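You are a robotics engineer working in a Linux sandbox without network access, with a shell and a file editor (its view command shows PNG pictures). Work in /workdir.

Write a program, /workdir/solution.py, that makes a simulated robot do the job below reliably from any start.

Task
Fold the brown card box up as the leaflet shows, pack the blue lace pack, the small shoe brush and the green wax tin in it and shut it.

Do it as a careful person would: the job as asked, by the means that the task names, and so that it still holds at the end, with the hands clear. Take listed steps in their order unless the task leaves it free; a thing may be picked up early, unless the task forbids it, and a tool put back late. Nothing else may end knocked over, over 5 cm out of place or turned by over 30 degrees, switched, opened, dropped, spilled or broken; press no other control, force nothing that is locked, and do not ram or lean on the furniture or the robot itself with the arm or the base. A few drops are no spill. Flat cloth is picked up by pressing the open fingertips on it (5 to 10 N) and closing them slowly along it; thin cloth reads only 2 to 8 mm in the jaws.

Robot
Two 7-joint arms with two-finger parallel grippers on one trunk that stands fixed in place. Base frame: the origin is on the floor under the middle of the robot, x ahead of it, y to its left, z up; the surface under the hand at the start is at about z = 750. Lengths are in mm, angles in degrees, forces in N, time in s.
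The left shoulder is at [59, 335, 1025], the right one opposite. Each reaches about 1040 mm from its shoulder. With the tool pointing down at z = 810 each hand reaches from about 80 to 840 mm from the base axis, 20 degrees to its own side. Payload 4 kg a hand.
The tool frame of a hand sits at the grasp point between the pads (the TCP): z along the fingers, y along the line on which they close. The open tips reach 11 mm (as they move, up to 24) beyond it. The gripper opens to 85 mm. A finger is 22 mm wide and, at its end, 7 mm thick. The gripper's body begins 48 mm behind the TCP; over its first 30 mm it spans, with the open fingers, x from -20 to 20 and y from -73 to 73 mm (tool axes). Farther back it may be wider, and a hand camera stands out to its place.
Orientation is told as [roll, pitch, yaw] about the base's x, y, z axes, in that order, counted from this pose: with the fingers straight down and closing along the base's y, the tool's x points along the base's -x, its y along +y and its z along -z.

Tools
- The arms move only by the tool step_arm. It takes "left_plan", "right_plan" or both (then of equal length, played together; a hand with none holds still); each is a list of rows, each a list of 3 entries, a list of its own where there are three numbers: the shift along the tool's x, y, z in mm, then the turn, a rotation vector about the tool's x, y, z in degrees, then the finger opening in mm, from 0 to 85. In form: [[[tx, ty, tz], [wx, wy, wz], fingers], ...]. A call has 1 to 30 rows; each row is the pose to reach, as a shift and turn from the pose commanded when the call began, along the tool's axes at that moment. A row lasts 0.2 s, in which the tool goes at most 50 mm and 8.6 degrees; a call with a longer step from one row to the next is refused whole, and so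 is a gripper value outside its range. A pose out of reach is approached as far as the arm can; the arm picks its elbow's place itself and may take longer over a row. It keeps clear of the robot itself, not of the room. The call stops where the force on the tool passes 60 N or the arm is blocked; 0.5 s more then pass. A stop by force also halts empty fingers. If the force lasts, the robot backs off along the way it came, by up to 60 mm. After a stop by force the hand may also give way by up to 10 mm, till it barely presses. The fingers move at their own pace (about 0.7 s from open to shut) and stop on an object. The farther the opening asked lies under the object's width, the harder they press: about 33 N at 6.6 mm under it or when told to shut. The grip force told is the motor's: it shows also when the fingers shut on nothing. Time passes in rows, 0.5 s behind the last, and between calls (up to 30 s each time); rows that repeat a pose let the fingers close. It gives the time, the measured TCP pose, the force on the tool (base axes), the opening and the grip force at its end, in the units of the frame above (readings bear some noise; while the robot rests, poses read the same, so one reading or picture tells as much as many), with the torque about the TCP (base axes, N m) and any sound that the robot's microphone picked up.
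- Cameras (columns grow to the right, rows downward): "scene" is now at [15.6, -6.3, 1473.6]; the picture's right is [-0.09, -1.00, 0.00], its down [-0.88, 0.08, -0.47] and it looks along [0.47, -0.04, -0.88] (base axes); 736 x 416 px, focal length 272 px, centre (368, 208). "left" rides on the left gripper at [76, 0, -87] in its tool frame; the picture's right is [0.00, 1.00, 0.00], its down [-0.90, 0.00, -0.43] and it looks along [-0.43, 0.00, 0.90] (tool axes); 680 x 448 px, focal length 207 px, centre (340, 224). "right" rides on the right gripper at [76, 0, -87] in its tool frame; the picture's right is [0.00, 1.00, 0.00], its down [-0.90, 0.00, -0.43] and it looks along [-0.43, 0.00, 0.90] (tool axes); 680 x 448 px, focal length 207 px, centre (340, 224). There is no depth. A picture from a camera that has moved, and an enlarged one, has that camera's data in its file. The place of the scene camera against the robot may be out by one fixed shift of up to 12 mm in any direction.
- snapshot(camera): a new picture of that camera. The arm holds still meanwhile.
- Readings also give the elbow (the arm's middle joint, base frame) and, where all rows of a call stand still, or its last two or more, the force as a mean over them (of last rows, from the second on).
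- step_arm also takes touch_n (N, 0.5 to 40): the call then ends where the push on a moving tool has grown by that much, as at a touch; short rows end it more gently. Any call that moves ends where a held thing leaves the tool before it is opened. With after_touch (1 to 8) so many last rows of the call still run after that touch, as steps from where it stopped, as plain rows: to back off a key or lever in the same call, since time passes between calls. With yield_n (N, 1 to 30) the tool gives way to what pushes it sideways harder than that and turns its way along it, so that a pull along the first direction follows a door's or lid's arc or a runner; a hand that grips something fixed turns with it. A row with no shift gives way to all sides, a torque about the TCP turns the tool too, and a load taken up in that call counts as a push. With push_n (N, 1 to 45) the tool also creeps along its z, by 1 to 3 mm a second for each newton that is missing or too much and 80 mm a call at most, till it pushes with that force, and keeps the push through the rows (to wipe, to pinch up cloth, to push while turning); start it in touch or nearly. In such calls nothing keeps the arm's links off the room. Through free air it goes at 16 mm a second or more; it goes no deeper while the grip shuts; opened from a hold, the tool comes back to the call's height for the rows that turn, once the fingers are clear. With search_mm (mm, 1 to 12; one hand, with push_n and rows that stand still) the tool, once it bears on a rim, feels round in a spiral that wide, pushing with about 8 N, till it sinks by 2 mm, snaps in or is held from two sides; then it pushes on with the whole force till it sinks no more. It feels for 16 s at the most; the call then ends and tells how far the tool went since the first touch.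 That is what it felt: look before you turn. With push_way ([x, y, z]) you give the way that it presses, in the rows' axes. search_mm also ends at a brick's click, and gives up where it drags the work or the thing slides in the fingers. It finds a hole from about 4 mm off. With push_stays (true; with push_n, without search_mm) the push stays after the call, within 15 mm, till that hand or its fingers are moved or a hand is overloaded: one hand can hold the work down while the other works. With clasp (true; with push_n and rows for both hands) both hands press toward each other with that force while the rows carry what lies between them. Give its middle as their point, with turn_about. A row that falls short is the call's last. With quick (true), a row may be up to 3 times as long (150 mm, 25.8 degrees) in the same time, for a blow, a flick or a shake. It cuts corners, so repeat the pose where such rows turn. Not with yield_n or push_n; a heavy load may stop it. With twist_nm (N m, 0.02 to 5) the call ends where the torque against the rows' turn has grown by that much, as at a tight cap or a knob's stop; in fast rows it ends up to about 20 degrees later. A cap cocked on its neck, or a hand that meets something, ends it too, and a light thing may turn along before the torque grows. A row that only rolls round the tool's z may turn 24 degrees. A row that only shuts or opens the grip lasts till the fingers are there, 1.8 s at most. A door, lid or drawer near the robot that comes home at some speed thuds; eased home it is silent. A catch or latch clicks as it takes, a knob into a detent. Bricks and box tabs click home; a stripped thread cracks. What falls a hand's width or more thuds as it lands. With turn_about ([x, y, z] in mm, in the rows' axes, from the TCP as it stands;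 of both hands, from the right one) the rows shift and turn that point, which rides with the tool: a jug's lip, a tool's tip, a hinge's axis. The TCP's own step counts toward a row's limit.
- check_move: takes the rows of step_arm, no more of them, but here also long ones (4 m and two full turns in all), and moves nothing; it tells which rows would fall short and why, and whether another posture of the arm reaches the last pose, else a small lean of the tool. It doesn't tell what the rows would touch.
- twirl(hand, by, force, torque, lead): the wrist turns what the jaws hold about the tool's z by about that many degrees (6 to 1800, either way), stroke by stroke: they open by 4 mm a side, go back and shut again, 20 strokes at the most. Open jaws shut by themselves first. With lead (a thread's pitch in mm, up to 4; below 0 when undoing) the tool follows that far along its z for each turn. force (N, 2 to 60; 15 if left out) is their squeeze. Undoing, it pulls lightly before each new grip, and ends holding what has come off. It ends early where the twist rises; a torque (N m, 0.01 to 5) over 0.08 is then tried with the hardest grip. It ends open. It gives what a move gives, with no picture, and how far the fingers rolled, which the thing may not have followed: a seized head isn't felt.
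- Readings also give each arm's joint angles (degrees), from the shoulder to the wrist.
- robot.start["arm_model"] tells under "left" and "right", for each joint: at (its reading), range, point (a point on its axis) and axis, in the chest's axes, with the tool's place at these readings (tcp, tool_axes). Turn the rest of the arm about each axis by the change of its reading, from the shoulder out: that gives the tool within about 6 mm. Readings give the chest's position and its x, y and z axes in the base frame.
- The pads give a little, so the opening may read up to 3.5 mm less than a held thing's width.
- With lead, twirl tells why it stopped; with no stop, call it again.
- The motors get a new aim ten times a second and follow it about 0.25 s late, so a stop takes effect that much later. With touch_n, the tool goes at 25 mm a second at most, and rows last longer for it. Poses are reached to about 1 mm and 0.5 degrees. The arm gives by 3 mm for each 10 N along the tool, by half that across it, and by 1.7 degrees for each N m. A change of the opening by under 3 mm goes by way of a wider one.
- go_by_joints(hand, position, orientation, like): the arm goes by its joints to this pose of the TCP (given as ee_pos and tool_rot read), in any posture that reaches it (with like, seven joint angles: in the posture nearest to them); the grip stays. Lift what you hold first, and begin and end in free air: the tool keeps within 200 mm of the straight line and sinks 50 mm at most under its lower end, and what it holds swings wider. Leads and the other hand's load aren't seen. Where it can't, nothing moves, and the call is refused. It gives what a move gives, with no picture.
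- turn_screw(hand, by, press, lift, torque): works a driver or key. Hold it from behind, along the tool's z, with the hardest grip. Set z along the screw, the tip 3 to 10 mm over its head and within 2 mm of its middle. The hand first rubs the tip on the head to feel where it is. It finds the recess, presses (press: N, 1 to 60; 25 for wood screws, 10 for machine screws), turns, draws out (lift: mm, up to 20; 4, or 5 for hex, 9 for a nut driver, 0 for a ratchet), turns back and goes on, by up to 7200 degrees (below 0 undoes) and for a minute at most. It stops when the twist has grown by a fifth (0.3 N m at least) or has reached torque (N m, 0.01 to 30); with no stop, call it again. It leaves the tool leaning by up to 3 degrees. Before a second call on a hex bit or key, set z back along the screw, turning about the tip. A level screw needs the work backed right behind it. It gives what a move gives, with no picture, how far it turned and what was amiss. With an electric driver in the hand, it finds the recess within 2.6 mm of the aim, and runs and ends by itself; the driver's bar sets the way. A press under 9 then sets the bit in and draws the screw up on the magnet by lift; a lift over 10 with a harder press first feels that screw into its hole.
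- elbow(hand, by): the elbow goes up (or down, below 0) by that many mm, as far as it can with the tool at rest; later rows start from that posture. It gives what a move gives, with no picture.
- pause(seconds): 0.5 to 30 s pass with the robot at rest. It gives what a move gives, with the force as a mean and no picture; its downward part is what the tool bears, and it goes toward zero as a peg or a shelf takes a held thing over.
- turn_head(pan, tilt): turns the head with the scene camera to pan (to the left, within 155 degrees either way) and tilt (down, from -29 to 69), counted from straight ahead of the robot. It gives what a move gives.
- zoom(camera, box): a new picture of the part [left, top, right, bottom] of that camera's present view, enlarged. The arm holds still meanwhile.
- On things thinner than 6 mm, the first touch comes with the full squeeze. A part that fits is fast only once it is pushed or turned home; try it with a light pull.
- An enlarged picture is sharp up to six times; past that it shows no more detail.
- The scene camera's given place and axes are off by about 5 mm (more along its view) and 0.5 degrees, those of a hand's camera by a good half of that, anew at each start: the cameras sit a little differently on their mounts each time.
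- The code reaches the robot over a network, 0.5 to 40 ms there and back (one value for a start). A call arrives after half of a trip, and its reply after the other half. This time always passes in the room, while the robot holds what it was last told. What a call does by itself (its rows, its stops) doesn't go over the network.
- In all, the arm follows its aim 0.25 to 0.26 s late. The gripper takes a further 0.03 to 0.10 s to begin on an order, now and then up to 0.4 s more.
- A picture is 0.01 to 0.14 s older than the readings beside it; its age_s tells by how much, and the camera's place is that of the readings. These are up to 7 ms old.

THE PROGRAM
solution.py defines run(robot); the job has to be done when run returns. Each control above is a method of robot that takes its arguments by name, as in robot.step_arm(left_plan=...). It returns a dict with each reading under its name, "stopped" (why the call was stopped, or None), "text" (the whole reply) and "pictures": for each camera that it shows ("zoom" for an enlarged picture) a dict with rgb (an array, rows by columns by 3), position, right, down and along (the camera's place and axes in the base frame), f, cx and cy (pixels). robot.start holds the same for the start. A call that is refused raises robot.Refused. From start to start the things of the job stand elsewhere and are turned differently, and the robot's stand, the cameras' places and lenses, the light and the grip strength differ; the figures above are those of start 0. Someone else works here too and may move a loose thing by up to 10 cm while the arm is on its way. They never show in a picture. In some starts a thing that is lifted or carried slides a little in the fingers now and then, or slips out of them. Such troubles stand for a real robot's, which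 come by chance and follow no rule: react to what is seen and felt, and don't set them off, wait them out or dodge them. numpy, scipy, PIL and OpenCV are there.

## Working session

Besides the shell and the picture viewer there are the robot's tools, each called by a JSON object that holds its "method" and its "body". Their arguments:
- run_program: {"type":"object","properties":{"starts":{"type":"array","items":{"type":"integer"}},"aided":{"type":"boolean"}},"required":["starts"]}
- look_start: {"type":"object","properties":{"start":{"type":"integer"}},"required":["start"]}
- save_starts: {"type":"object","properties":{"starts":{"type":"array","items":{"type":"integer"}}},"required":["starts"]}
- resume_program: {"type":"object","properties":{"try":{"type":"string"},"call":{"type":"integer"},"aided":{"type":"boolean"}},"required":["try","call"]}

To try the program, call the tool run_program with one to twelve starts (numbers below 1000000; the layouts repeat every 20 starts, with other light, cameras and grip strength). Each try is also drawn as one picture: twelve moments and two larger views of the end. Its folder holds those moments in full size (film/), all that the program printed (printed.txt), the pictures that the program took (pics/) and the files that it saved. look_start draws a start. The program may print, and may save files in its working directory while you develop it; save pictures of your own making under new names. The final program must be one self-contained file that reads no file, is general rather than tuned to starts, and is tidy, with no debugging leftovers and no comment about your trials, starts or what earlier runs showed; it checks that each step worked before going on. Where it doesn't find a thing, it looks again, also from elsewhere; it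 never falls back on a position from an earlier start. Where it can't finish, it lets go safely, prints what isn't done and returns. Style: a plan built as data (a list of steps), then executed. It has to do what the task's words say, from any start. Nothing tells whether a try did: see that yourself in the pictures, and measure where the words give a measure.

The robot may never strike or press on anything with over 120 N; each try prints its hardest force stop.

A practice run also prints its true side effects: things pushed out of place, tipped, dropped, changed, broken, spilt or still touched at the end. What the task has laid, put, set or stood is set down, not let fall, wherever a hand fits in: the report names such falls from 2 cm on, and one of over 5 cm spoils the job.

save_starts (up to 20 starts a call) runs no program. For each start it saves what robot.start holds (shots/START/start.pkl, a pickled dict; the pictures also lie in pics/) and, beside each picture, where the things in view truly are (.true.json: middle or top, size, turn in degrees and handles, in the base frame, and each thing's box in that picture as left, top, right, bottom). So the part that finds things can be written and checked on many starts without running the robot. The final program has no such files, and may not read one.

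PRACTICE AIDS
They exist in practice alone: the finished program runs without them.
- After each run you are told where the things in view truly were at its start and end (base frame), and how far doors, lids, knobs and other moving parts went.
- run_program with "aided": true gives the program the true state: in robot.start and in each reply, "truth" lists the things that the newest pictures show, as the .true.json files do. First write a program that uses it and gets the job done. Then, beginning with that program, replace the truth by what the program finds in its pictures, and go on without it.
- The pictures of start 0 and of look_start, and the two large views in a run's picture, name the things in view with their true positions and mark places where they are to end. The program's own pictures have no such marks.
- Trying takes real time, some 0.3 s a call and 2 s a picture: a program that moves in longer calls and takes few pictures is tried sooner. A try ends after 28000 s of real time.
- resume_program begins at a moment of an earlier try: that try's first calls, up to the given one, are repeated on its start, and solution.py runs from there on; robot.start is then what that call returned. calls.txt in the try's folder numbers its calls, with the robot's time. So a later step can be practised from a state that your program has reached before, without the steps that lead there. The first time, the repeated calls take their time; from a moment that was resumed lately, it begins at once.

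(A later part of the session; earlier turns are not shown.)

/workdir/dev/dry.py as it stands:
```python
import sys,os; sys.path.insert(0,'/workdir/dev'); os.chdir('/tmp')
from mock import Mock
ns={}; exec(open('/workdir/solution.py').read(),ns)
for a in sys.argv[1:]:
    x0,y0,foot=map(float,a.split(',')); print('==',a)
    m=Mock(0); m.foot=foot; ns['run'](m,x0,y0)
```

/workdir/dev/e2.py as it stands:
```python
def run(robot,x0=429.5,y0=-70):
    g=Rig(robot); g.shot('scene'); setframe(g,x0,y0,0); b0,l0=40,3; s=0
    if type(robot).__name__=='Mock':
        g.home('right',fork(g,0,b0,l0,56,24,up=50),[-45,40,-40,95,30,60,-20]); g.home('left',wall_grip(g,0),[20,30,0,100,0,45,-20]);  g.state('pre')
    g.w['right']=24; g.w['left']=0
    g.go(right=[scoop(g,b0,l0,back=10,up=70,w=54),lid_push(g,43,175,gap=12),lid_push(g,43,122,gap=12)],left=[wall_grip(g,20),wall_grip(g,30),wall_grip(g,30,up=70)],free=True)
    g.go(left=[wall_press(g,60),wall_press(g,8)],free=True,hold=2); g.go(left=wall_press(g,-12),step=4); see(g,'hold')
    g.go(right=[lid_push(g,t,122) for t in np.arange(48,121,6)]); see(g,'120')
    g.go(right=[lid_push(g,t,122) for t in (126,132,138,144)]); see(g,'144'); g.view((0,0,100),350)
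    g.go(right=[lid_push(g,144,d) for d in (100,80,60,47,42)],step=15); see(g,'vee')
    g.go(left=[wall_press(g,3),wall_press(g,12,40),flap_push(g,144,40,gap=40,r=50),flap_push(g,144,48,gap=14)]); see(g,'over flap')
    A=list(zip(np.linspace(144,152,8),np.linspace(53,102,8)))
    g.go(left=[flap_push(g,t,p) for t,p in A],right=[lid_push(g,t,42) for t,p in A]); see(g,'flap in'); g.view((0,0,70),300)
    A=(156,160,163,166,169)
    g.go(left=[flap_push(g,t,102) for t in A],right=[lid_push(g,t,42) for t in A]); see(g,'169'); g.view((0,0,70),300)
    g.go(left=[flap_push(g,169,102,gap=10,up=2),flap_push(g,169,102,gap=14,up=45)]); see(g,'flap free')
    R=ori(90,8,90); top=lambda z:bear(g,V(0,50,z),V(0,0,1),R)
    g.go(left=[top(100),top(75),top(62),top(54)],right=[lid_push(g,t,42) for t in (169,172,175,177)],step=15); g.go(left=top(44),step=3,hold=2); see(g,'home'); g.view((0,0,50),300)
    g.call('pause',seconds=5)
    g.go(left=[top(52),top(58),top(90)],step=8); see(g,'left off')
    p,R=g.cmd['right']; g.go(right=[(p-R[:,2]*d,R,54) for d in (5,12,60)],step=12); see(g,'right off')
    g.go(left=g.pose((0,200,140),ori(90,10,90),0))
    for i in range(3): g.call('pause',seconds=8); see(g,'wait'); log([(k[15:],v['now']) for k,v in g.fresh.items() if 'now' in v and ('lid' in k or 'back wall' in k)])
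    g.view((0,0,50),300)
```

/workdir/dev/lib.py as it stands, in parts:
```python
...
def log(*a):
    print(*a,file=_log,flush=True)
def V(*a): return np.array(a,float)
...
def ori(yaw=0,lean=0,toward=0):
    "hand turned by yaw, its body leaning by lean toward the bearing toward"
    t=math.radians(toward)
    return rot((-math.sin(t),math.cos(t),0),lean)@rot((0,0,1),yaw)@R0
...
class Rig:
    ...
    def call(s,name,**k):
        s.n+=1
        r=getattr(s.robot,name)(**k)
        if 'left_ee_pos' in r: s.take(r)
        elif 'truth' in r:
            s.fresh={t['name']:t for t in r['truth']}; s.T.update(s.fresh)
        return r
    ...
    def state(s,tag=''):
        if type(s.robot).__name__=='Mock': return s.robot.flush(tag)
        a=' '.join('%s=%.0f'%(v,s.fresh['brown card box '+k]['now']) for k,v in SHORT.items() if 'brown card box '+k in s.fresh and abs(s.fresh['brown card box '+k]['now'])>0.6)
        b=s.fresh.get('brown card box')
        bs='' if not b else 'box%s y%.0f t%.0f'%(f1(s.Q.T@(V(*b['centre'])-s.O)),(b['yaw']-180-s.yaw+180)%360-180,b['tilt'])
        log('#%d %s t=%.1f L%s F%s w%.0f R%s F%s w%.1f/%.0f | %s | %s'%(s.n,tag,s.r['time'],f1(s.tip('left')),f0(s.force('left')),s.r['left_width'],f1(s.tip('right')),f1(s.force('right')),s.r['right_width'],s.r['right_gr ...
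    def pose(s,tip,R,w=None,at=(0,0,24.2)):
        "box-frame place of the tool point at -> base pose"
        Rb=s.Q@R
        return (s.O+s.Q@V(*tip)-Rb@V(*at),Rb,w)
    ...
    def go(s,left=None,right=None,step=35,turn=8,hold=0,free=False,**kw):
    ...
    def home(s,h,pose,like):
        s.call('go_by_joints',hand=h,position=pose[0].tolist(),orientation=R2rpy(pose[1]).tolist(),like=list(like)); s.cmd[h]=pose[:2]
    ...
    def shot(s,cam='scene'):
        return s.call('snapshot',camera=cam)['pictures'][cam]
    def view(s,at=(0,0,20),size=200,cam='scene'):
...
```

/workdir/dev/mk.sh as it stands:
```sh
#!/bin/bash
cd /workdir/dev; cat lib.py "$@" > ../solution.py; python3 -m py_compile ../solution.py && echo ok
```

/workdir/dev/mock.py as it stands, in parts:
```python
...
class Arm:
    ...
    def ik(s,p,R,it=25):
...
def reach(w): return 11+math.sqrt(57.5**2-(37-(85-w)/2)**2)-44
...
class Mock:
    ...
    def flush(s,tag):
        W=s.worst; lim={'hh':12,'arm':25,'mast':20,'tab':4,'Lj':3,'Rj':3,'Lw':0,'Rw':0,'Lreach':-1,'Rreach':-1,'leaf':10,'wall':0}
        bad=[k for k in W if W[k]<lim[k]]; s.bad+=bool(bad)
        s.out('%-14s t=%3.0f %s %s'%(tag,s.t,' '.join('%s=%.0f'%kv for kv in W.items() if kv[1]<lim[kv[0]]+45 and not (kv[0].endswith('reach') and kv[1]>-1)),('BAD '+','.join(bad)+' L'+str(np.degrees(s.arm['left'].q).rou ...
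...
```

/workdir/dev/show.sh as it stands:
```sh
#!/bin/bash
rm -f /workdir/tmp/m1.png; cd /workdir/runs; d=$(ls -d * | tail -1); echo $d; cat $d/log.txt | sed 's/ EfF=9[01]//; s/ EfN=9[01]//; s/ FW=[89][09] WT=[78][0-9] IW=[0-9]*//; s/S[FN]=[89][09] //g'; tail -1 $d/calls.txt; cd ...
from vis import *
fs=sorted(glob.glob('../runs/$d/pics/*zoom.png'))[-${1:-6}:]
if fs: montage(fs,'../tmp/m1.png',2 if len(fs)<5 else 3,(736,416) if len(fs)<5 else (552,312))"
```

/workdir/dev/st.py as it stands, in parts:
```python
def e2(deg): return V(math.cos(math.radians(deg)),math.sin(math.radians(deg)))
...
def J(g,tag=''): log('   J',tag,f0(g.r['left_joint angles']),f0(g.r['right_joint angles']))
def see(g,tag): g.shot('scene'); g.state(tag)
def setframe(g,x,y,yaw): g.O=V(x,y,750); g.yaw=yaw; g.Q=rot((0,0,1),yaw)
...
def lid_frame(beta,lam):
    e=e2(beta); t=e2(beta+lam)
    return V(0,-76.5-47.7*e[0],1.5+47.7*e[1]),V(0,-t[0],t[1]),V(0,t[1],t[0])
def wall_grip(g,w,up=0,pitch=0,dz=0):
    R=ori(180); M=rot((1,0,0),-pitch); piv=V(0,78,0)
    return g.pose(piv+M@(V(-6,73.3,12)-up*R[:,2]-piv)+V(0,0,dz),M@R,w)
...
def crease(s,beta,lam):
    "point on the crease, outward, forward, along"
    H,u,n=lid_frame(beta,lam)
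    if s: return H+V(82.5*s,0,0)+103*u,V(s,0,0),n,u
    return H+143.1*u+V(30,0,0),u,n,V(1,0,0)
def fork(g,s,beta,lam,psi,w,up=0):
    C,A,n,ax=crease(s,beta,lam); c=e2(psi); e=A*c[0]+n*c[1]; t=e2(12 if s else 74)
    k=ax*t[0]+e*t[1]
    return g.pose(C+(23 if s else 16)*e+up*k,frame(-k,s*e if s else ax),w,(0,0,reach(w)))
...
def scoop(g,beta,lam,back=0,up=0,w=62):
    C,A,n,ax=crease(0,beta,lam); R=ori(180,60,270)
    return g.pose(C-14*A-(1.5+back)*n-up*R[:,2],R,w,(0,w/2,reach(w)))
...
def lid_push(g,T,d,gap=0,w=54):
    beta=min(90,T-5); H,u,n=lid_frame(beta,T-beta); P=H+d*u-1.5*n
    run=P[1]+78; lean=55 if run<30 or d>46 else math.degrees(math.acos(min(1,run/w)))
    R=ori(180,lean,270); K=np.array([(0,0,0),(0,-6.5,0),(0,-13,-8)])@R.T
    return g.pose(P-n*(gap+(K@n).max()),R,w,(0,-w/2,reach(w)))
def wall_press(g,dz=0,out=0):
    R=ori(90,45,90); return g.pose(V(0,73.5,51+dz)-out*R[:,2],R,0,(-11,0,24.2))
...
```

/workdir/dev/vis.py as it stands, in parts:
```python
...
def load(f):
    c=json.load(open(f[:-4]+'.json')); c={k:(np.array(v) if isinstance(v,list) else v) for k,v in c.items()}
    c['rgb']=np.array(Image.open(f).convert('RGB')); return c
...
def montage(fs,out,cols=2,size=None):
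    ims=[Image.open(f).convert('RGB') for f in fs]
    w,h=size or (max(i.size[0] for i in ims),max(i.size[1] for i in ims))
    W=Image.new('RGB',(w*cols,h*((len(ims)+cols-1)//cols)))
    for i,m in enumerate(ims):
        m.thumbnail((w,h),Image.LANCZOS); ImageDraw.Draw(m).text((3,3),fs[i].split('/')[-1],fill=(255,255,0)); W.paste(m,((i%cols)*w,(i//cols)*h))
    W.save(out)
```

```bash
cd /workdir; python3 - <<'E'
import json
t=json.load(open('shots/0/pics/000_scene.true.json')) if __import__('os').path.exists('shots/0/pics/000_scene.true.json') else None
import glob
print(glob.glob('shots/0/*'),glob.glob('shots/0/pics/*'))
print(json.dumps(t)[:6000])
E
```

```text
['shots/0/start.pkl', 'shots/0/pics'] ['shots/0/pics/000_scene.png', 'shots/0/pics/000_left.json', 'shots/0/pics/000_left.png', 'shots/0/pics/000_scene.json', 'shots/0/pics/000_scene.true.json', 'shots/0/pics/000_right.true.json', 'shots/0/pics/000_right.png', 'shots/0/pics/000_left.true.json', 'shots/0/pics/000_right.json']
{"time_s": 0.0, "things": [{"name": "brown card box", "centre": [478.0, -141.0, 751.0], "size": [173.0, 153.0, 3.0], "yaw": 169.0, "tilt": 0, "foot_top_z": [750.0, 753.0], "box": [370, 161, 421, 212]}, {"name": "blue lace pack", "centre": [572.0, 273.0, 759.0], "size": [80.0, 40.0, 19.0], "yaw": 110.0, "tilt": 0, "foot_top_z": [750.0, 769.0], "box": [252, 158, 281, 179]}, {"name": "brown card box inside", "top": [478.0, -143.0, 753.0], "size": [146.0, 116.0], "yaw": 169.0}, {"name": "small shoe brush", "centre": [479.0, 139.0, 760.0], "size": [85.0, 28.0, 21.0], "yaw": -42.0, "tilt": 0, "foot_top_z": [750.0, 771.0], "box": [295, 178, 319, 201]}, {"name": "green wax tin", "centre": [315.0, 201.0, 760.0], "size": [52.0, 52.0, 20.0], "yaw": 30.0, "tilt": 0, "foot_top_z": [750.0, 770.0], "box":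 [274, 231, 294, 250]}, {"name": "brown card box back wall", "centre": [460.0, -240.0, 751.0], "moves": "turns", "axis": [-0.98, 0.19, 0.0], "pivot": [464.0, -216.0, 751.0], "now": -0.0, "shut_open": [90.0, 0.0], "box": [421, 165, 437, 213]}, {"name": "brown card box left side", "centre": [587.0, -162.0, 751.0], "moves": "turns", "axis": [-0.19, -0.98, 0.0], "pivot": [563.0, -157.0, 751.0], "now": 0.0, "shut_open": [90.0, 0.0], "box": [376, 150, 421, 165]}, {"name": "brown card box left back ear", "centre": [568.0, -260.0, 751.0], "handles": [[555.0, -278.0, 751.0]], "moves": "turns", "axis": [-0.98, 0.19, 0.0], "pivot": [574.0, -234.0, 751.0], "now": 0.0, "shut_open": [90.0, 0.0], "box": [420, 154, 437, 166]}, {"name": "brown card box front wall", "centre": [497.0, -42.0, 751.0], "moves": "turns", "axis": [0.98, -0.19, 0.0], "pivot": [493.0, -66.0, 751.0], "now": -0.0, "shut_open": [90.0, 0.0], "box": [354, 160, 375, 207]}, {"name": "brown card box right side", "centre": [370.0, -120.0, 751.0], "moves": "turns", "axis": [0.19, 0.98, 0.0], "pivot": [393.0, -125.0, 751.0], "now": 0.0, "shut_open": [90.0, 0.0], "box": [369, 207, 420, 226]}, {"name": "brown card box left front ear", "centre": [606.0, -61.0, 751.0], "handles": [[601.0, -37.0, 751.0]], "moves": "turns", "axis": [0.98, -0.19, 0.0], "pivot": [601.0, -90.0, 751.0], "now": -0.0, "shut_open": [90.0, 0.0], "box": [358, 150, 377, 161]}, {"name": "brown card box lid", "centre": [442.0, -334.0, 751.0], "moves": "turns", "axis": [-0.98, 0.19, 0.0], "pivot": [455.0, -263.0, 751.0], "now": 0.0, "shut_open": [90.0, 0.0], "box": [436, 167, 485, 216]}, {"name": "brown card box right back ear", "centre": [351.0, -219.0, 751.0], "handles": [[352.0, -240.0, 751.0]], "moves": "turns", "axis": [-0.98, 0.19, 0.0], "pivot": [355.0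, -192.0, 751.0], "now": 0.0, "shut_open": [90.0, 0.0], "box": [419, 212, 438, 226]}, {"name": "brown card box left lid wing", "centre": [540.0, -355.0, 751.0], "handles": [[551.0, -369.0, 751.0]], "moves": "turns", "axis": [-0.19, -0.98, 0.0], "pivot": [522.0, -349.0, 751.0], "now": 0.0, "shut_open": [90.0, 0.0], "box": [438, 159, 478, 171]}, {"name": "brown card box wall top", "centre": [502.0, -15.0, 751.0], "moves": "turns", "axis": [0.98, -0.19, 0.0], "pivot": [501.0, -19.0, 751.0], "now": -0.0, "shut_open": [90.0, 0.0], "box": [352, 161, 361, 205]}, {"name": "brown card box inner wall", "centre": [507.0, 11.0, 751.0], "handles": [[510.0, 27.0, 751.0]], "moves": "turns", "axis": [0.98, -0.19, 0.0], "pivot": [503.0, -12.0, 751.0], "now": 0.0, "shut_open": [90.0, 0.0], "box": [337, 160, 359, 204]}]}
```

```bash
cd /workdir/dev; python3 - <<'E'
s=open('e2.py').read()
s=s.replace("""    g.go(left=[wall_press(g,60),wall_press(g,8)],free=True,hold=2)""","""    g.go(left=g.pose((0,130,190),ori(180,10,90),0)); g.home('left',wall_press(g,110,40),[20,50,0,80,0,30,70]); g.w['left']=0; J(g)
    g.go(left=[wall_press(g,60),wall_press(g,8)],free=True,hold=2)""")
open('e2.py','w').write(s)
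E
./mk.sh st.py e2.py; python3 dry.py 429.5,-70,590; cat /tmp/log.txt | grep J
```

```text
ok
== 429.5,-70,590
pre            t=  6 Lj=11 Rj=27 
hold           t= 17 Lj=27 Rj=32 wall=-21 BAD wall L[-18, 57, -50, 118, -32, 8, 110] R[-68, 68, -58, 106, 4, 51, 19]
120            t= 20 Lj=27 Rj=26 wall=-21 BAD wall L[-18, 57, -50, 118, -32, 8, 110] R[-48, 60, -66, 119, -8, 25, 6]
144            t= 21 Lj=27 Rj=25 wall=-21 BAD wall L[-18, 57, -50, 118, -32, 8, 110] R[-40, 64, -63, 120, -7, 17, 7]
vee            t= 23 Lj=27 Rj=25 wall=-21 BAD wall L[-18, 57, -50, 118, -32, 8, 110] R[-45, 64, -57, 120, -3, 21, 10]
over flap      t= 26 Lj=27 Rj=25 wall=-31 BAD wall L[19, 27, -18, 102, -10, 42, 63] R[-45, 64, -57, 120, -3, 21, 10]
flap in        t= 28 Lj=41 Rj=25 
169            t= 29 Lj=38 Rj=25 
flap free      t= 30 Lj=37 Rj=25 
home           t= 34 Lj=42 Rj=25 hh=26 
left off       t= 41 Lj=48 Rj=25 hh=30 
right off      t= 42 Rj=25 hh=53 
wait           t= 52 Lj=37 Rj=26 
wait           t= 60  
wait           t= 68  
   J  [-25 32 -50 113 -34 34 99] [-68 68 -58 106 4 51 19]
```

```bash
cd /workdir/dev; cat > /tmp/t.py <<'E'
import sys,os; sys.path.insert(0,'/workdir/dev'); os.chdir('/tmp')
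from mock import *
ns={}; exec(open('/workdir/solution.py').read(),ns)
m=Mock(0); g=ns['Rig'](m); ns['setframe'](g,429.5,-70,0)
for pose in (ns['wall_press'](g,110,40),ns['wall_press'](g,0)):
  for like in ([20,50,0,80,0,30,70],[20,30,0,110,0,45,70],[30,30,20,110,20,45,70],[10,30,20,110,20,45,70],[40,30,-20,110,0,45,70]):
    A=m.arm['left']; A.q=np.radians(like); p,R=A.ik(pose[0],pose[1],100)
    print(like,np.degrees(A.q).round(),A.P[3].round(),A.P[5].round(),np.linalg.norm(p-pose[0]).round(1))
E
python3 /tmp/t.py; tail -5 ../runs/028_start0/log.txt | cut -c1-300; grep -n "elbow" ../runs/028_start0/calls.txt | tail -2
```

```text
[20, 50, 0, 80, 0, 30, 70] [-25.  32. -50. 113. -34.  34.  99.] [ 257.  430. 1383.] [ 430.  260. 1183.] 0.0
[20, 30, 0, 110, 0, 45, 70] [-12.  26. -30. 114. -49.  42. 113.] [ 237.  373. 1404.] [ 429.  260. 1183.] 0.0
[30, 30, 20, 110, 20, 45, 70] [ -0.  24. -14. 114. -56.  48. 119.] [ 227.  336. 1411.] [ 429.  260. 1183.] 0.0
[10, 30, 20, 110, 20, 45, 70] [ -4.  24. -19. 114. -55.  46. 117.] [ 229.  347. 1410.] [ 429.  260. 1183.] 0.0
[40, 30, -20, 110, 0, 45, 70] [-17.  28. -38. 113. -45.  39. 109.] [ 243.  393. 1398.] [ 429.  260. 1183.] 0.0
[20, 50, 0, 80, 0, 30, 70] [-19.  56. -52. 118. -19.   9.  96.] [ 384.  453. 1264.] [ 430.  232. 1045.] 0.0
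[20, 30, 0, 110, 0, 45, 70] [-17.  54. -48. 118. -40.  11. 116.] [ 379.  437. 1277.] [ 429.  232. 1045.] 0.1
[30, 30, 20, 110, 20, 45, 70] [-15.  51. -44. 118. -54.  14. 130.] [ 374.  420. 1291.] [ 429.  232. 1045.] 0.0
[10, 30, 20, 110, 20, 45, 70] [-15.  52. -45. 118. -51.  13. 127.] [ 375.  425. 1287.] [ 429.  232. 1045.] 0.0
[40, 30, -20, 110, 0, 45, 70] [-19.  55. -50. 118. -29.   9. 106.] [ 382.  446. 1270.] [ 429.  232. 1045.] 0.0
#74 fork in t=285.7 L[-6.4 74.2 8.8] F[-0 -0 1] w9 R[27.8 -211.6 147.3] F[0.2 0.4 0.1] w70.4/0 | SF=89 SN=89 EbN=86 EfF=90 FW=90 WT=80 IW=100 LID=3 FL=1 WF=94 WN=82 | box[-1.0 1.0 1.0] y0 t0
#76 fork shut t=288.2 L[-6.5 74.1 8.7] F[-1 0 5] w9 R[29.8 -216.9 152.7] F[0.7 -0.1 -0.1] w2.6/28 | SF=89 SN=89 EbF=86 EbN=86 EfF=90 FW=90 WT=80 IW=100 LID=3 FL=1 WF=94 | box[-1.0 1.0 2.0] y0 t0
#78 forked t=292.4 L[-6.4 74.2 8.7] F[-1 -0 4] w9 R[30.0 -240.1 92.2] F[-0.8 0.7 0.9] w3.0/28 | SF=89 SN=89 EbN=86 EfF=90 FW=90 WT=80 IW=100 LID=3 FL=104 WF=94 WN=82 | box[-1.0 1.0 1.0] y0 t0
#83 fork out t=296.9 L[-6.3 74.2 8.7] F[-1 1 3] w9 R[43.3 -189.8 202.4] F[0.2 0.7 -0.6] w24.1/0 | SF=89 SN=89 EbF=86 EbN=86 EfF=90 FW=90 WT=80 IW=100 LID=3 FL=53 WF=94 | box[-1.0 1.0 2.0] y0 t0
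   stopped: stopped in row 17 (right hand): the arm was blocked (forearm on something outside); the commanded pose is now the measured one
```

```bash
cd /workdir/dev; sed -i 's/\[20,50,0,80,0,30,70\]/[10,24,0,114,-60,48,120]/' e2.py; ./mk.sh st.py e2.py; python3 dry.py 429.5,-70,590
```

```text
ok
== 429.5,-70,590
pre            t=  6 Lj=11 Rj=27 
hold           t= 17 Lj=21 Rj=32 
120            t= 20 Lj=21 Rj=26 
144            t= 21 Lj=21 Rj=25 
vee            t= 23 Lj=21 Rj=25 
over flap      t= 26 Lj=25 Rj=25 
flap in        t= 28 Lj=40 Rj=25 
169            t= 29 Lj=37 Rj=25 
flap free      t= 30 Lj=36 Rj=25 
home           t= 34 Lj=41 Rj=25 hh=26 
left off       t= 41 Lj=47 Rj=25 hh=30 
right off      t= 42 Rj=25 hh=53 
wait           t= 52 Lj=37 Rj=26 
wait           t= 60  
wait           t= 68  
```

{"method": "resume_program", "body": {"try": "028_start0", "call": 239, "aided": true}}

```text
start 0: the program ran to its end; ended at 367 s after 42 calls; force stops 0; side effects: kit box lid is still touched; picture: runs/030_start0/film.png
truly, at the start (base frame, mm): brown card box middle [478.0, -141.0, 751.0], turned 169.0 degrees; blue lace pack middle [572.0, 273.0, 759.0], turned 110.0 degrees; brown card box inside top [478.0, -143.0, 753.0], turned 169.0 degrees; small shoe brush middle [479.0, 139.0, 760.0], turned -42.0 degrees; green wax tin middle [315.0, 201.0, 760.0], turned 30.0 degrees; brown card box back wall middle [460.0, -240.0, 751.0], turned to -0.0 degrees (shut 90.0, open 0.0); brown card box left side middle [587.0, -162.0, 751.0], turned to 0.0 degrees (shut 90.0, open 0.0); brown card box left back ear middle [568.0, -260.0, 751.0], turned to 0.0 degrees (shut 90.0, open 0.0); brown card box front wall middle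 [497.0, -42.0, 751.0], turned to -0.0 degrees (shut 90.0, open 0.0); brown card box right side middle [370.0, -120.0, 751.0], turned to 0.0 degrees (shut 90.0, open 0.0); brown card box left front ear middle [606.0, -61.0, 751.0], turned to -0.0 degrees (shut 90.0, open 0.0); brown card box lid middle [442.0, -334.0, 751.0], turned to 0.0 degrees (shut 90.0, open 0.0); brown card box right back ear middle [351.0, -219.0, 751.0], turned to 0.0 degrees (shut 90.0, open 0.0); brown card box left lid wing middle [540.0, -355.0, 751.0], turned to 0.0 degrees (shut 90.0, open 0.0); brown card box wall top middle [502.0, -15.0, 751.0], turned to -0.0 degrees (shut 90.0, open 0.0); brown card box inner wall middle [507.0, 11.0, 751.0], turned to 0.0 degrees (shut 90.0, open 0.0)
truly, at the end (base frame, mm): brown card box middle [430.0, -65.0, 751.0], turned 180.0 degrees; blue lace pack middle [572.0, 273.0, 759.0], turned 110.0 degrees; brown card box inside top [430.0, -67.0, 753.0], turned 180.0 degrees; small shoe brush middle [479.0, 139.0, 760.0], turned -42.0 degrees; green wax tin middle [315.0, 201.0, 760.0], turned 30.0 degrees; brown card box lid middle [430.0, -134.0, 857.0], turned to 57.9 degrees (shut 90.0, open 0.0); brown card box back wall middle [430.0, -154.0, 772.0], turned to 59.0 degrees (shut 90.0, open 0.0); brown card box left lid wing middle [511.0, -116.0, 851.0], turned to 93.7 degrees (shut 90.0, open 0.0); brown card box right back ear middle [370.0, -139.0, 776.0], turned to 87.2 degrees (shut 90.0, open 0.0); brown card box right lid wing middle [345.0, -116.0, 851.0], turned to 82.4 degrees (shut 90.0, open 0.0); brown card box left back ear middle [489.0, -140.0, 776.0], turned to 87.2 degrees (shut 90.0, open 0.0); brown card box lid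 flap middle [430.0, -93.0, 938.0], turned to -1.1 degrees (shut 90.0, open 0.0); brown card box right side middle [343.0, -65.0, 776.0], turned to 89.3 degrees (shut 90.0, open 0.0); brown card box left side middle [517.0, -65.0, 776.0], turned to 89.3 degrees (shut 90.0, open 0.0); brown card box wall top middle [430.0, 9.0, 800.0], turned to 89.9 degrees (shut 90.0, open 0.0); brown card box front wall middle [430.0, 12.0, 776.0], turned to 89.4 degrees (shut 90.0, open 0.0)
truly, parts that move: brown card box back wall turns from 90 (shut) to 0 (open) degrees: -0 at the start, -0 to 90.6 on the way, 59 at the end; brown card box left side turns from 90 (shut) to 0 (open) degrees: 0 at the start, 0 to 89.3 on the way, 89.3 at the end; brown card box left back ear turns from 90 (shut) to 0 (open) degrees: 0 at the start, 0 to 90.8 on the way, 87.2 at the end; brown card box front wall turns from 90 (shut) to 0 (open) degrees: -0 at the start, -0 to 90.5 on the way, 89.4 at the end; brown card box right side turns from 90 (shut) to 0 (open) degrees: 0 at the start, 0 to 89.3 on the way, 89.3 at the end; brown card box left front ear turns from 90 (shut) to 0 (open) degrees: -0 at the start, -0 to 90.1 on the way, 89.6 at the end; brown card box lid turns from 90 (shut) to 0 (open) degrees: 0 at the start, 0 to 93.1 on the way, 57.9 at the end; brown card box right back ear turns from 90 (shut) to 0 (open) degrees: 0 at the start, 0 to 90.9 on the way, 87.2 at the end
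```

```bash
cd /workdir/dev; ./show.sh 6
```

```text
030_start0
   J  [8 23 -4 114 -60 51 122] [-61 59 -43 106 -14 53 37]
#7 hold t=312.8 L[-0.4 64.3 58.1] F[-3 3 23] w0 R[-0.6 -232.2 71.8] F[-0.7 -0.4 0.3] w53.7/0 | BW=38 LID=3 FL=53 WF=94 WN=82 | box[0.5 1.0 1.0] y0 t0
#9 120 t=315.9 L[-0.3 64.3 57.9] F[-3 2 22] w0 R[-0.6 -29.2 132.2] F[0.1 -0.5 0.1] w53.7/0 | BW=90 LID=29 FL=53 WF=94 WN=82 | box[0.5 1.0 2.0] y0 t0
#11 144 t=317.3 L[-0.1 64.7 57.9] F[-3 3 22] w0 R[-0.1 5.8 98.2] F[-0.2 -5.9 3.5] w55.7/2 | BW=91 EbF=91 EbN=91 FW=90 WT=90 IW=90 LID=62 FL=52 WF=94 WN=87 | box[0.5 1.0 1.0] y0 t0
#15 vee t=320.0 L[-0.0 64.3 57.9] F[-3 2 22] w0 R[0.5 -58.5 52.2] F[0.2 -0.5 -0.6] w57.4/0 | BW=90 EbF=90 EbN=90 FW=90 WT=90 IW=90 LID=49 FL=49 WF=94 WN=86 | box[0.5 1.0 1.0] y0 t0
#17 over flap t=322.5 L[-0.3 73.8 140.8] F[-1 0 -0] w0 R[0.3 -58.6 52.3] F[-0.9 -0.3 1.4] w54.2/1 | BW=90 EbF=90 EbN=90 FW=89 WT=90 LID=51 FL=49 WF=94 WN=86 | box[0.5 1.0 1.0] y0 t0
#19 flap in t=324.7 L[0.5 68.7 94.2] F[1 2 2] w0 R[0.1 -57.8 48.3] F[-0.9 -2.3 2.4] w54.2/1 | BW=87 EbF=89 EbN=89 FW=89 WT=90 IW=89 LID=65 FL=87 WF=94 WN=87 | box[1.5 -1.0 1.0] y0 t0
#22 169 t=326.2 L[1.6 77.7 54.3] F[0 5 4] w0 R[0.7 -55.8 41.9] F[-0.9 -3.8 7.2] w54.4/2 | BW=88 EbF=89 EbN=89 FW=90 WT=90 IW=89 LID=76 FL=91 WF=94 WN=87 | box[1.5 -2.0 1.0] y0 t0
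#25 flap free t=327.4 L[0.6 89.5 97.3] F[1 -1 0] w0 R[0.1 -54.4 40.3] F[0.6 -1.1 1.9] w54.4/1 | BW=90 EbF=90 EbN=90 FW=89 WT=90 IW=89 LID=76 FL=53 WF=94 WN=87 | box[0.5 -1.0 1.0] y0 t0
#28 home t=331.0 L[0.3 48.3 51.2] F[-2 -1 11] w0 R[0.3 -54.6 33.9] F[-0.1 -1.4 -1.2] w54.0/1 | BW=88 EbF=89 EbN=89 FW=89 WT=90 IW=89 LID=92 FL=-34 WF=94 WN=88 | box[0.5 -1.0 2.0] y0 t0
#32 left off t=338.3 L[0.2 50.5 92.0] F[0 0 -0] w0 R[0.1 -54.0 34.3] F[-0.8 -0.3 2.1] w54.0/1 | BW=87 EbF=89 EbN=89 FW=89 WT=90 IW=89 LID=88 FL=-6 WF=94 WN=88 | box[0.5 1.0 1.0] y0 t0
#34 right off t=340.0 L[0.2 50.5 91.4] F[0 -1 0] w0 R[-0.1 -90.6 81.9] F[0.7 -0.3 1.4] w53.5/0 | BW=86 EbF=89 EbN=89 FW=89 WT=90 IW=89 LID=79 FL=-5 WF=94 WN=87 | box[0.5 0.0 1.0] y0 t0
#37 wait t=350.1 L[-1.2 200.0 139.9] F[-0 0 -0] w0 R[-0.3 -90.3 81.7] F[0.1 1.1 -0.2] w53.5/0 | BW=59 EbF=87 EbN=87 FW=89 WT=90 LID=58 FL=-1 WF=94 WN=82 | box[0.5 5.0 1.0] y0 t0
[('lid', 57.9), ('back wall', 59.0), ('left lid wing', 93.7), ('right lid wing', 82.4), ('lid flap', -1.1)]
#39 wait t=358.6 L[-1.2 200.0 139.9] F[0 -0 -0] w0 R[-0.3 -90.3 81.7] F[0.2 -0.6 -0.5] w53.5/0 | BW=59 EbF=87 EbN=87 FW=89 WT=90 LID=58 FL=-1 WF=94 WN=82 | box[0.5 5.0 1.0] y0 t0
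[('lid', 57.9), ('back wall', 59.0), ('left lid wing', 93.7), ('right lid wing', 82.4), ('lid flap', -1.1)]
#41 wait t=367.1 L[-1.2 200.0 139.9] F[-0 0 -0] w0 R[-0.3 -90.3 81.7] F[0.6 -0.2 0.1] w53.5/0 | BW=59 EbF=87 EbN=87 FW=89 WT=90 LID=58 FL=-1 WF=94 WN=82 | box[0.5 5.0 1.0] y0 t0
[('lid', 57.9), ('back wall', 59.0), ('left lid wing', 93.7), ('right lid wing', 82.4), ('lid flap', -1.1)]
281 367.2 s zoom
```

View /workdir/tmp/m1.png

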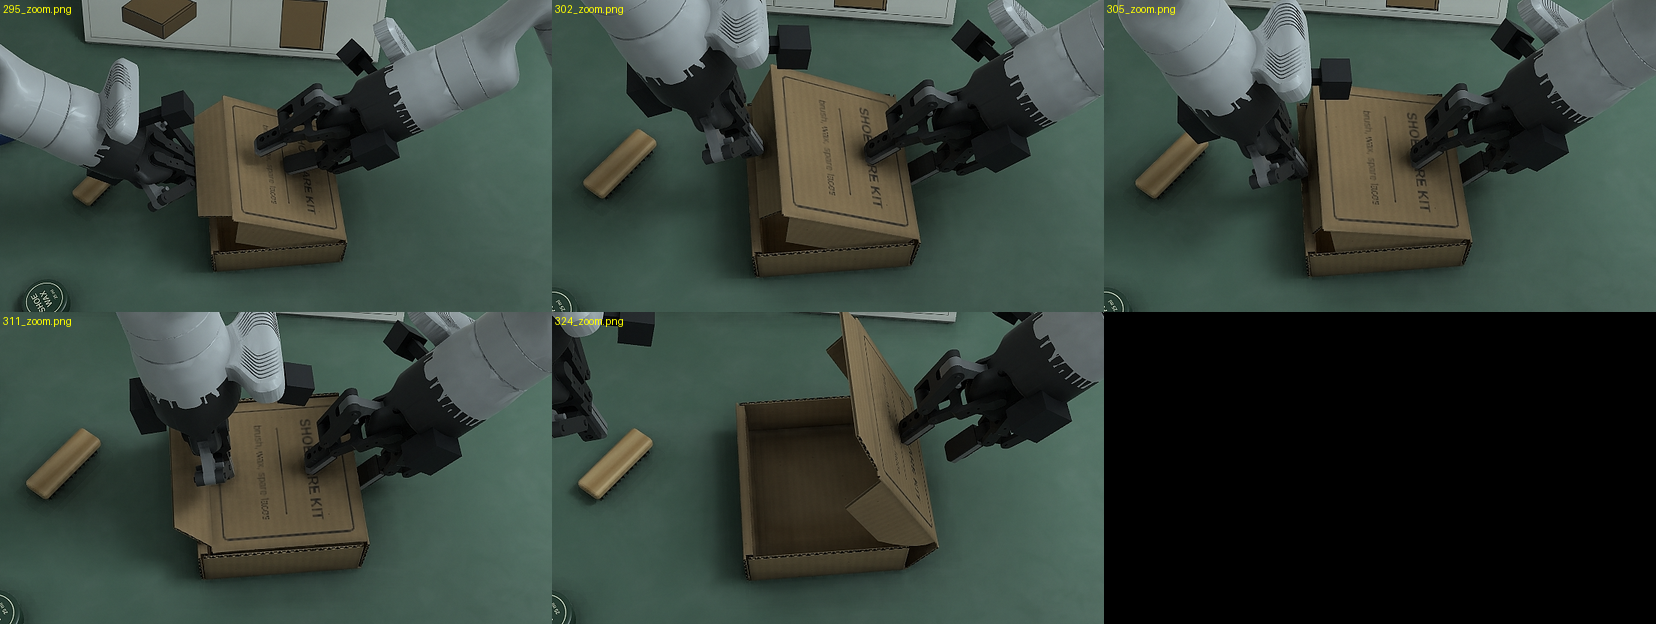

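```bash
cd /workdir/dev
cat >> st.py <<'E'
def wall_hold(g,dz=0,out=0):
    R=ori(180,45,90); return g.pose(V(0,73.5,51+dz)-out*R[:,2],R,0,(0,-6.5,24.2))
def flap_vee(g,T,psi,r=20,gap=0,up=0,w=27):
    C,A,n,ax=crease(0,90,T-90); c=e2(psi); e=A*c[0]+n*c[1]; o=A*c[1]-n*c[0]; C[0]=0
    return g.pose(C+r*e+(1.5+gap)*o+V(0,0,up),ori(180,40,90),w,(0,-w/2,reach(w)))
def lid_top(g,T,lean,w,dz=0,d=126):
    H,u,n=lid_frame(90,T-90)
    return g.pose(H+d*u-1.5*n+V(0,0,dz),ori(180,lean,90),w,(0,w/2,reach(w)))
E
cat > e2.py <<'E'
def run(robot,x0=429.5,y0=-70):
    g=Rig(robot); g.shot('scene'); setframe(g,x0,y0,0); b0,l0=40,3; s=0
    if type(robot).__name__=='Mock':
        g.home('right',fork(g,0,b0,l0,56,24,up=50),[-45,40,-40,95,30,60,-20]); g.home('left',wall_grip(g,0),[20,30,0,100,0,45,-20]);  g.state('pre')
    g.w['right']=24; g.w['left']=0
    g.go(right=[scoop(g,b0,l0,back=10,up=70,w=54),lid_push(g,43,175,gap=12),lid_push(g,43,122,gap=12)],left=[wall_grip(g,20),wall_grip(g,30),wall_grip(g,30,up=70)],free=True)
    g.go(left=g.pose((0,110,170),ori(180,10,90),0)); g.home('left',wall_hold(g,90,20),[10,24,0,114,-60,48,30]); g.w['left']=0; J(g)
    g.go(left=[wall_hold(g,50),wall_hold(g,8)],free=True,hold=2); g.go(left=wall_hold(g,-8),step=4); see(g,'hold')
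    g.go(right=[lid_push(g,t,122) for t in np.arange(48,121,6)]); see(g,'120')
    g.go(right=[lid_push(g,120,d) for d in (100,80,60,42)]+[lid_push(g,t,42) for t in (126,132,138,144)],step=20); see(g,'144'); g.view((0,0,100),350)
    g.go(left=[wall_hold(g,3),wall_hold(g,14,40),flap_vee(g,144,40,gap=30,r=60),flap_vee(g,144,48,gap=14)]); see(g,'over flap')
    A=list(zip(np.linspace(144,152,8),np.linspace(53,118,8)))
    g.go(left=[flap_vee(g,t,p) for t,p in A],right=[lid_push(g,t,42) for t,p in A]); see(g,'flap in'); g.view((0,0,70),300)
    A=(156,160,163,166,169)
    g.go(left=[flap_vee(g,t,118) for t in A],right=[lid_push(g,t,42) for t in A]); see(g,'169'); g.view((0,0,70),300)
    g.go(left=[lid_top(g,169,l,w) for l,w in ((34,28),(26,32),(18,38),(12,44))]); see(g,'flap free')
    A=(172,175,178,180)
    g.go(left=[lid_top(g,t,12,44) for t in A],right=[lid_push(g,t-1,42) for t in A],step=15); g.go(left=lid_top(g,180,12,44,-5),step=3,hold=2); see(g,'home'); g.view((0,0,50),300)
    g.call('pause',seconds=4)
    p,R=g.cmd['right']; g.go(right=[(p-R[:,2]*d,R,54) for d in (5,12,90)],step=12); see(g,'right off')
    g.go(left=[lid_top(g,180,12,44,z) for z in (3,10,60)],step=8); see(g,'left off')
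    g.go(left=g.pose((0,200,140),ori(180,10,90),0))
    for i in range(3): g.call('pause',seconds=8); see(g,'wait'); log([(k[15:],v['now']) for k,v in g.fresh.items() if 'now' in v and ('lid' in k or 'back wall' in k)])
    g.view((0,0,50),300)
E
./mk.sh st.py e2.py; python3 dry.py 429.5,-70,590
```

```text
ok
== 429.5,-70,590
pre            t=  6 Lj=11 Rj=27 
hold           t= 16 Lj=26 Rj=32 
120            t= 19 Lj=26 Rj=26 
144            t= 22 Lj=26 Rj=25 
over flap      t= 24 Lj=25 Rj=25 
flap in        t= 26 Lj=30 Rj=25 
169            t= 27 Lj=29 Rj=25 
flap free      t= 29 Lj=30 Rj=25 
home           t= 31 Lj=41 Rj=25 
right off      t= 37 Lj=41 Rj=25 
left off       t= 40 Lj=41 Rj=27 
wait           t= 49 Lj=36 Rj=27 
wait           t= 57  
wait           t= 65  
```

{"method": "resume_program", "body": {"try": "028_start0", "call": 239, "aided": true}}

```text
start 0: the program ran to its end; ended at 360 s after 40 calls; force stops 0; side effects: none; picture: runs/031_start0/film.png
truly, at the start (base frame, mm): brown card box middle [478.0, -141.0, 751.0], turned 169.0 degrees; blue lace pack middle [572.0, 273.0, 759.0], turned 110.0 degrees; brown card box inside top [478.0, -143.0, 753.0], turned 169.0 degrees; small shoe brush middle [479.0, 139.0, 760.0], turned -42.0 degrees; green wax tin middle [315.0, 201.0, 760.0], turned 30.0 degrees; brown card box back wall middle [460.0, -240.0, 751.0], turned to -0.0 degrees (shut 90.0, open 0.0); brown card box left side middle [587.0, -162.0, 751.0], turned to 0.0 degrees (shut 90.0, open 0.0); brown card box left back ear middle [568.0, -260.0, 751.0], turned to 0.0 degrees (shut 90.0, open 0.0); brown card box front wall middle [497.0, -42.0, 751.0], turned to -0.0 degrees (shut 90.0,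 open 0.0); brown card box right side middle [370.0, -120.0, 751.0], turned to 0.0 degrees (shut 90.0, open 0.0); brown card box left front ear middle [606.0, -61.0, 751.0], turned to -0.0 degrees (shut 90.0, open 0.0); brown card box lid middle [442.0, -334.0, 751.0], turned to 0.0 degrees (shut 90.0, open 0.0); brown card box right back ear middle [351.0, -219.0, 751.0], turned to 0.0 degrees (shut 90.0, open 0.0); brown card box left lid wing middle [540.0, -355.0, 751.0], turned to 0.0 degrees (shut 90.0, open 0.0); brown card box wall top middle [502.0, -15.0, 751.0], turned to -0.0 degrees (shut 90.0, open 0.0); brown card box inner wall middle [507.0, 11.0, 751.0], turned to 0.0 degrees (shut 90.0, open 0.0)
truly, at the end (base frame, mm): brown card box middle [428.0, -68.0, 751.0], turned -180.0 degrees; blue lace pack middle [572.0, 273.0, 759.0], turned 110.0 degrees; brown card box inside top [428.0, -70.0, 753.0], turned -180.0 degrees; small shoe brush middle [479.0, 139.0, 760.0], turned -42.0 degrees; green wax tin middle [315.0, 201.0, 760.0], turned 30.0 degrees; brown card box back wall middle [429.0, -146.0, 776.0], turned to 87.5 degrees (shut 90.0, open 0.0); brown card box left back ear middle [488.0, -141.0, 776.0], turned to 89.4 degrees (shut 90.0, open 0.0); brown card box right back ear middle [369.0, -142.0, 776.0], turned to 89.6 degrees (shut 90.0, open 0.0); brown card box lid middle [428.0, -75.0, 797.0], turned to 94.5 degrees (shut 90.0, open 0.0); brown card box wall top middle [428.0, 5.0, 800.0], turned to 81.0 degrees (shut 90.0, open 0.0); brown card box left lid wing middle [509.0, -72.0, 779.0], turned to 93.0 degrees (shut 90.0, open 0.0); brown card box right lid wing middle [346.0, -73.0, 779.0], turned to 87.8 degrees (shut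 90.0, open 0.0); brown card box left side middle [515.0, -68.0, 776.0], turned to 89.6 degrees (shut 90.0, open 0.0); brown card box right side middle [342.0, -68.0, 776.0], turned to 89.6 degrees (shut 90.0, open 0.0); brown card box front wall middle [428.0, 9.0, 776.0], turned to 89.5 degrees (shut 90.0, open 0.0); brown card box inner wall middle [428.0, 2.0, 777.0], turned to 98.0 degrees (shut 90.0, open 0.0)
truly, parts that move: brown card box back wall turns from 90 (shut) to 0 (open) degrees: -0 at the start, -0 to 90.5 on the way, 87.5 at the end; brown card box left side turns from 90 (shut) to 0 (open) degrees: 0 at the start, 0 to 89.6 on the way, 89.6 at the end; brown card box left back ear turns from 90 (shut) to 0 (open) degrees: 0 at the start, 0 to 90.1 on the way, 89.4 at the end; brown card box front wall turns from 90 (shut) to 0 (open) degrees: -0 at the start, -0 to 90.5 on the way, 89.5 at the end; brown card box right side turns from 90 (shut) to 0 (open) degrees: 0 at the start, 0 to 89.6 on the way, 89.6 at the end; brown card box left front ear turns from 90 (shut) to 0 (open) degrees: -0 at the start, -0 to 90 on the way, 89.6 at the end; brown card box lid turns from 90 (shut) to 0 (open) degrees: 0 at the start, 0 to 94.5 on the way, 94.5 at the end; brown card box right back ear turns from 90 (shut) to 0 (open) degrees: 0 at the start, 0 to 90.1 on the way, 89.6 at the end
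```

```bash
cd /workdir/dev; ./show.sh 6
```

```text
031_start0
   J  [8 28 -6 116 -64 46 38] [-61 59 -43 106 -14 53 37]
#7 hold t=308.1 L[0.3 67.4 53.4] F[-2 2 11] w0 R[-0.4 -232.3 72.1] F[-0.5 0.3 -0.4] w53.7/0 | BW=38 LID=3 FL=53 WF=94 WN=82 | box[0.5 1.0 1.0] y0 t0
#9 120 t=311.2 L[0.3 67.7 53.4] F[-2 2 12] w0 R[-0.1 -29.5 132.4] F[0.6 -1.3 -0.6] w53.7/0 | BW=90 LID=29 FL=53 WF=94 WN=82 | box[0.5 1.0 2.0] y0 t0
#11 144 t=313.6 L[0.3 67.3 53.4] F[-1 1 12] w0 R[0.0 -59.2 52.8] F[0.3 -2.2 2.6] w53.7/1 | BW=90 EbF=90 EbN=90 LID=49 FL=53 WF=94 WN=86 | box[0.5 1.0 1.0] y0 t0
#15 over flap t=315.8 L[-0.6 51.1 152.1] F[0 0 0] w27 R[0.3 -58.5 52.8] F[0.4 -0.4 1.7] w54.2/1 | BW=90 EbF=90 EbN=90 WT=81 IW=98 LID=48 FL=53 WF=94 WN=86 | box[0.5 3.0 1.0] y0 t0
#17 flap in t=317.9 L[0.3 41.9 105.2] F[0 3 2] w27 R[0.0 -57.3 49.5] F[0.2 -3.3 3.0] w54.2/1 | BW=90 EbF=90 EbN=90 LID=60 FL=102 WF=94 WN=87 | box[0.5 -3.0 1.0] y0 t0
#20 169 t=319.4 L[0.9 51.0 65.6] F[-0 4 2] w28 R[0.5 -55.8 39.4] F[0.3 -2.8 1.4] w54.2/2 | BW=86 EbF=89 EbN=89 LID=82 FL=94 WF=94 WN=87 | box[0.5 -1.0 1.0] y0 t0
#23 flap free t=321.0 L[0.5 67.7 67.5] F[1 -0 -0] w44 R[-0.0 -54.3 38.7] F[-0.4 0.1 0.3] w54.1/0 | BW=86 EbF=89 EbN=89 LID=83 FL=92 WF=94 WN=87 | box[-0.5 2.0 1.0] y0 t0
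#26 home t=323.6 L[0.0 70.4 39.5] F[0 0 2] w44 R[-0.1 -54.0 32.4] F[-0.3 -0.1 0.5] w54.1/0 | BW=88 EbF=90 EbN=90 LID=94 FL=85 WF=93 WN=88 | box[-1.5 2.0 1.0] y0 t0
#30 right off t=330.5 L[0.0 70.5 39.1] F[-0 0 0] w44 R[0.0 -107.9 105.6] F[0.8 0.1 -0.8] w54.1/0 | BW=88 LID=94 FL=85 WF=93 WN=88 | box[-1.5 2.0 1.0] y0 t0
#32 left off t=332.8 L[0.2 70.2 104.5] F[-0 1 1] w44 R[-0.0 -107.6 105.4] F[1.0 -0.8 -0.2] w54.1/0 | BW=88 EbF=89 EbN=90 LID=94 FL=85 WF=93 WN=88 | box[-1.5 2.0 1.0] y0 t0
#35 wait t=342.8 L[-0.2 199.5 140.3] F[0 0 -0] w0 R[-0.0 -107.7 105.4] F[0.6 -0.2 0.4] w54.1/0 | BW=88 EbF=89 EbN=90 LID=94 WF=93 WN=88 | box[-1.5 2.0 1.0] y0 t0
[('back wall', 87.5), ('lid', 94.5), ('left lid wing', 93.0), ('right lid wing', 87.8)]
#37 wait t=351.4 L[-0.2 199.5 140.3] F[-1 -1 -0] w0 R[-0.0 -107.7 105.4] F[-0.1 -0.3 -0.3] w54.1/0 | BW=88 EbF=89 EbN=90 LID=94 WF=93 WN=88 | box[-1.5 2.0 1.0] y0 t0
[('back wall', 87.5), ('lid', 94.5), ('left lid wing', 93.0), ('right lid wing', 87.8)]
#39 wait t=359.9 L[-0.2 199.5 140.3] F[1 0 1] w0 R[-0.0 -107.7 105.4] F[-0.4 -0.3 -0.2] w54.1/0 | BW=88 EbF=89 EbN=90 LID=94 WF=93 WN=88 | box[-1.5 2.0 1.0] y0 t0
[('back wall', 87.5), ('lid', 94.5), ('left lid wing', 93.0), ('right lid wing', 87.8)]
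279 359.9 s zoom
```

View /workdir/tmp/m1.png

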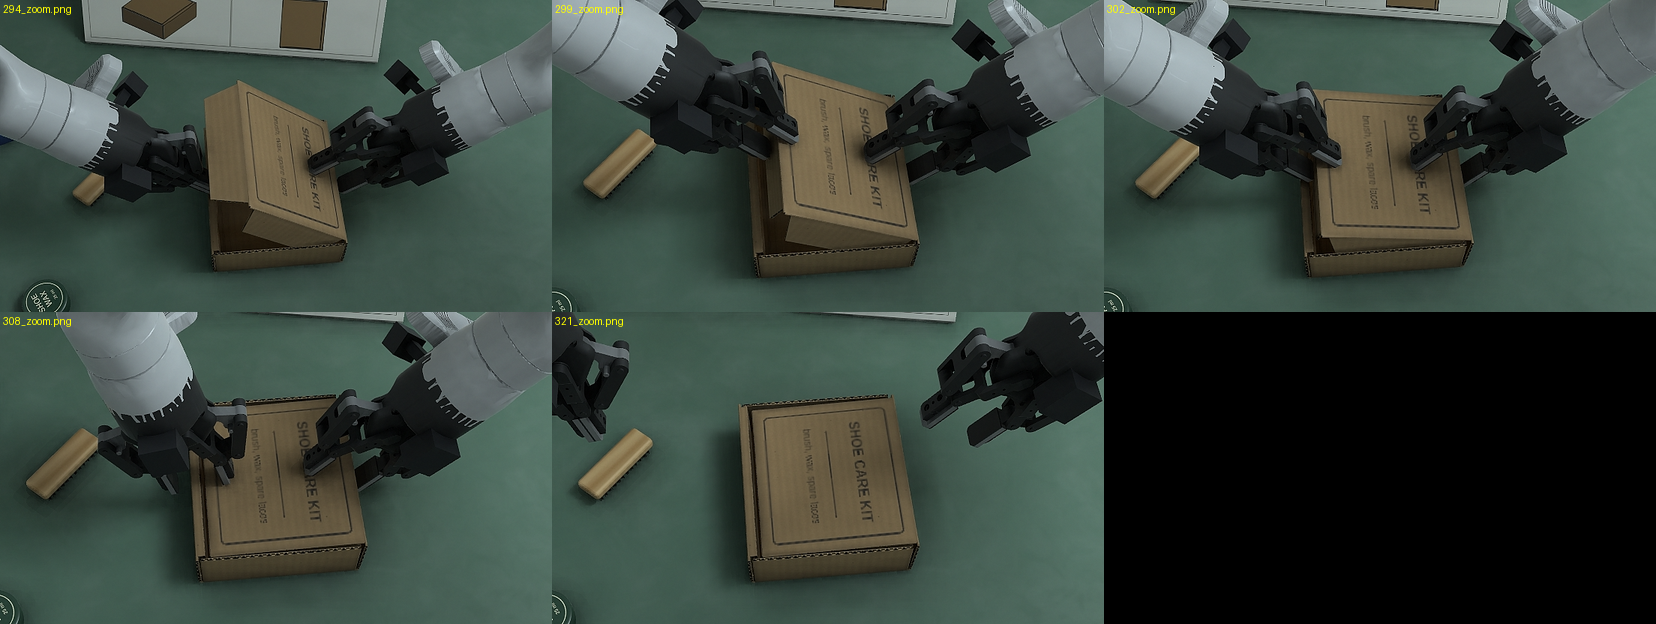

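```bash
cd /workdir/dev
ls -la --time-style=full-iso ../runs/031_start0 | head; python3 -c "
from vis import *
montage(['../shots/%d/pics/000_scene.png'%i for i in range(0,9)],'../tmp/m1.png',3,(644,364))
montage(['../shots/%d/pics/000_scene.png'%i for i in range(9,20)],'../tmp/m2.png',3,(644,364))
"; ls ../runs/031_start0/pics | head -20
```

```text
total 1264
drwxr-xr-x  4 agent agent    4096 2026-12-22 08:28:54.751182844 +0000 .
drwxr-xr-x 32 agent agent    4096 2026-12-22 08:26:24.379176502 +0000 ..
-rw-r--r--  1 agent agent    5558 1970-01-01 00:00:00.000000000 +0000 calls.txt
drwxr-xr-x  2 agent agent    4096 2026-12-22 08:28:54.739182843 +0000 film
-rw-r--r--  1 agent agent 1237279 1970-01-01 00:00:00.000000000 +0000 film.png
-rw-r--r--  1 agent agent    2805 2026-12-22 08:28:26.503181653 +0000 log.txt
drwxr-xr-x  2 agent agent    4096 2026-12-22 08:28:27.181125730 +0000 pics
-rw-r--r--  1 agent agent       0 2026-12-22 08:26:24.938132276 +0000 printed.txt
-rw-r--r--  1 agent agent   21993 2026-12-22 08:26:24.384138619 +0000 solution.py
281_scene.json
281_scene.png
282_scene.json
282_scene.png
288_scene.json
288_scene.png
290_scene.json
290_scene.png
292_scene.json
292_scene.png
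293_scene.json
293_scene.png
294_zoom.json
294_zoom.png
296_scene.json
296_scene.png
298_scene.json
298_scene.png
299_zoom.json
299_zoom.png
```

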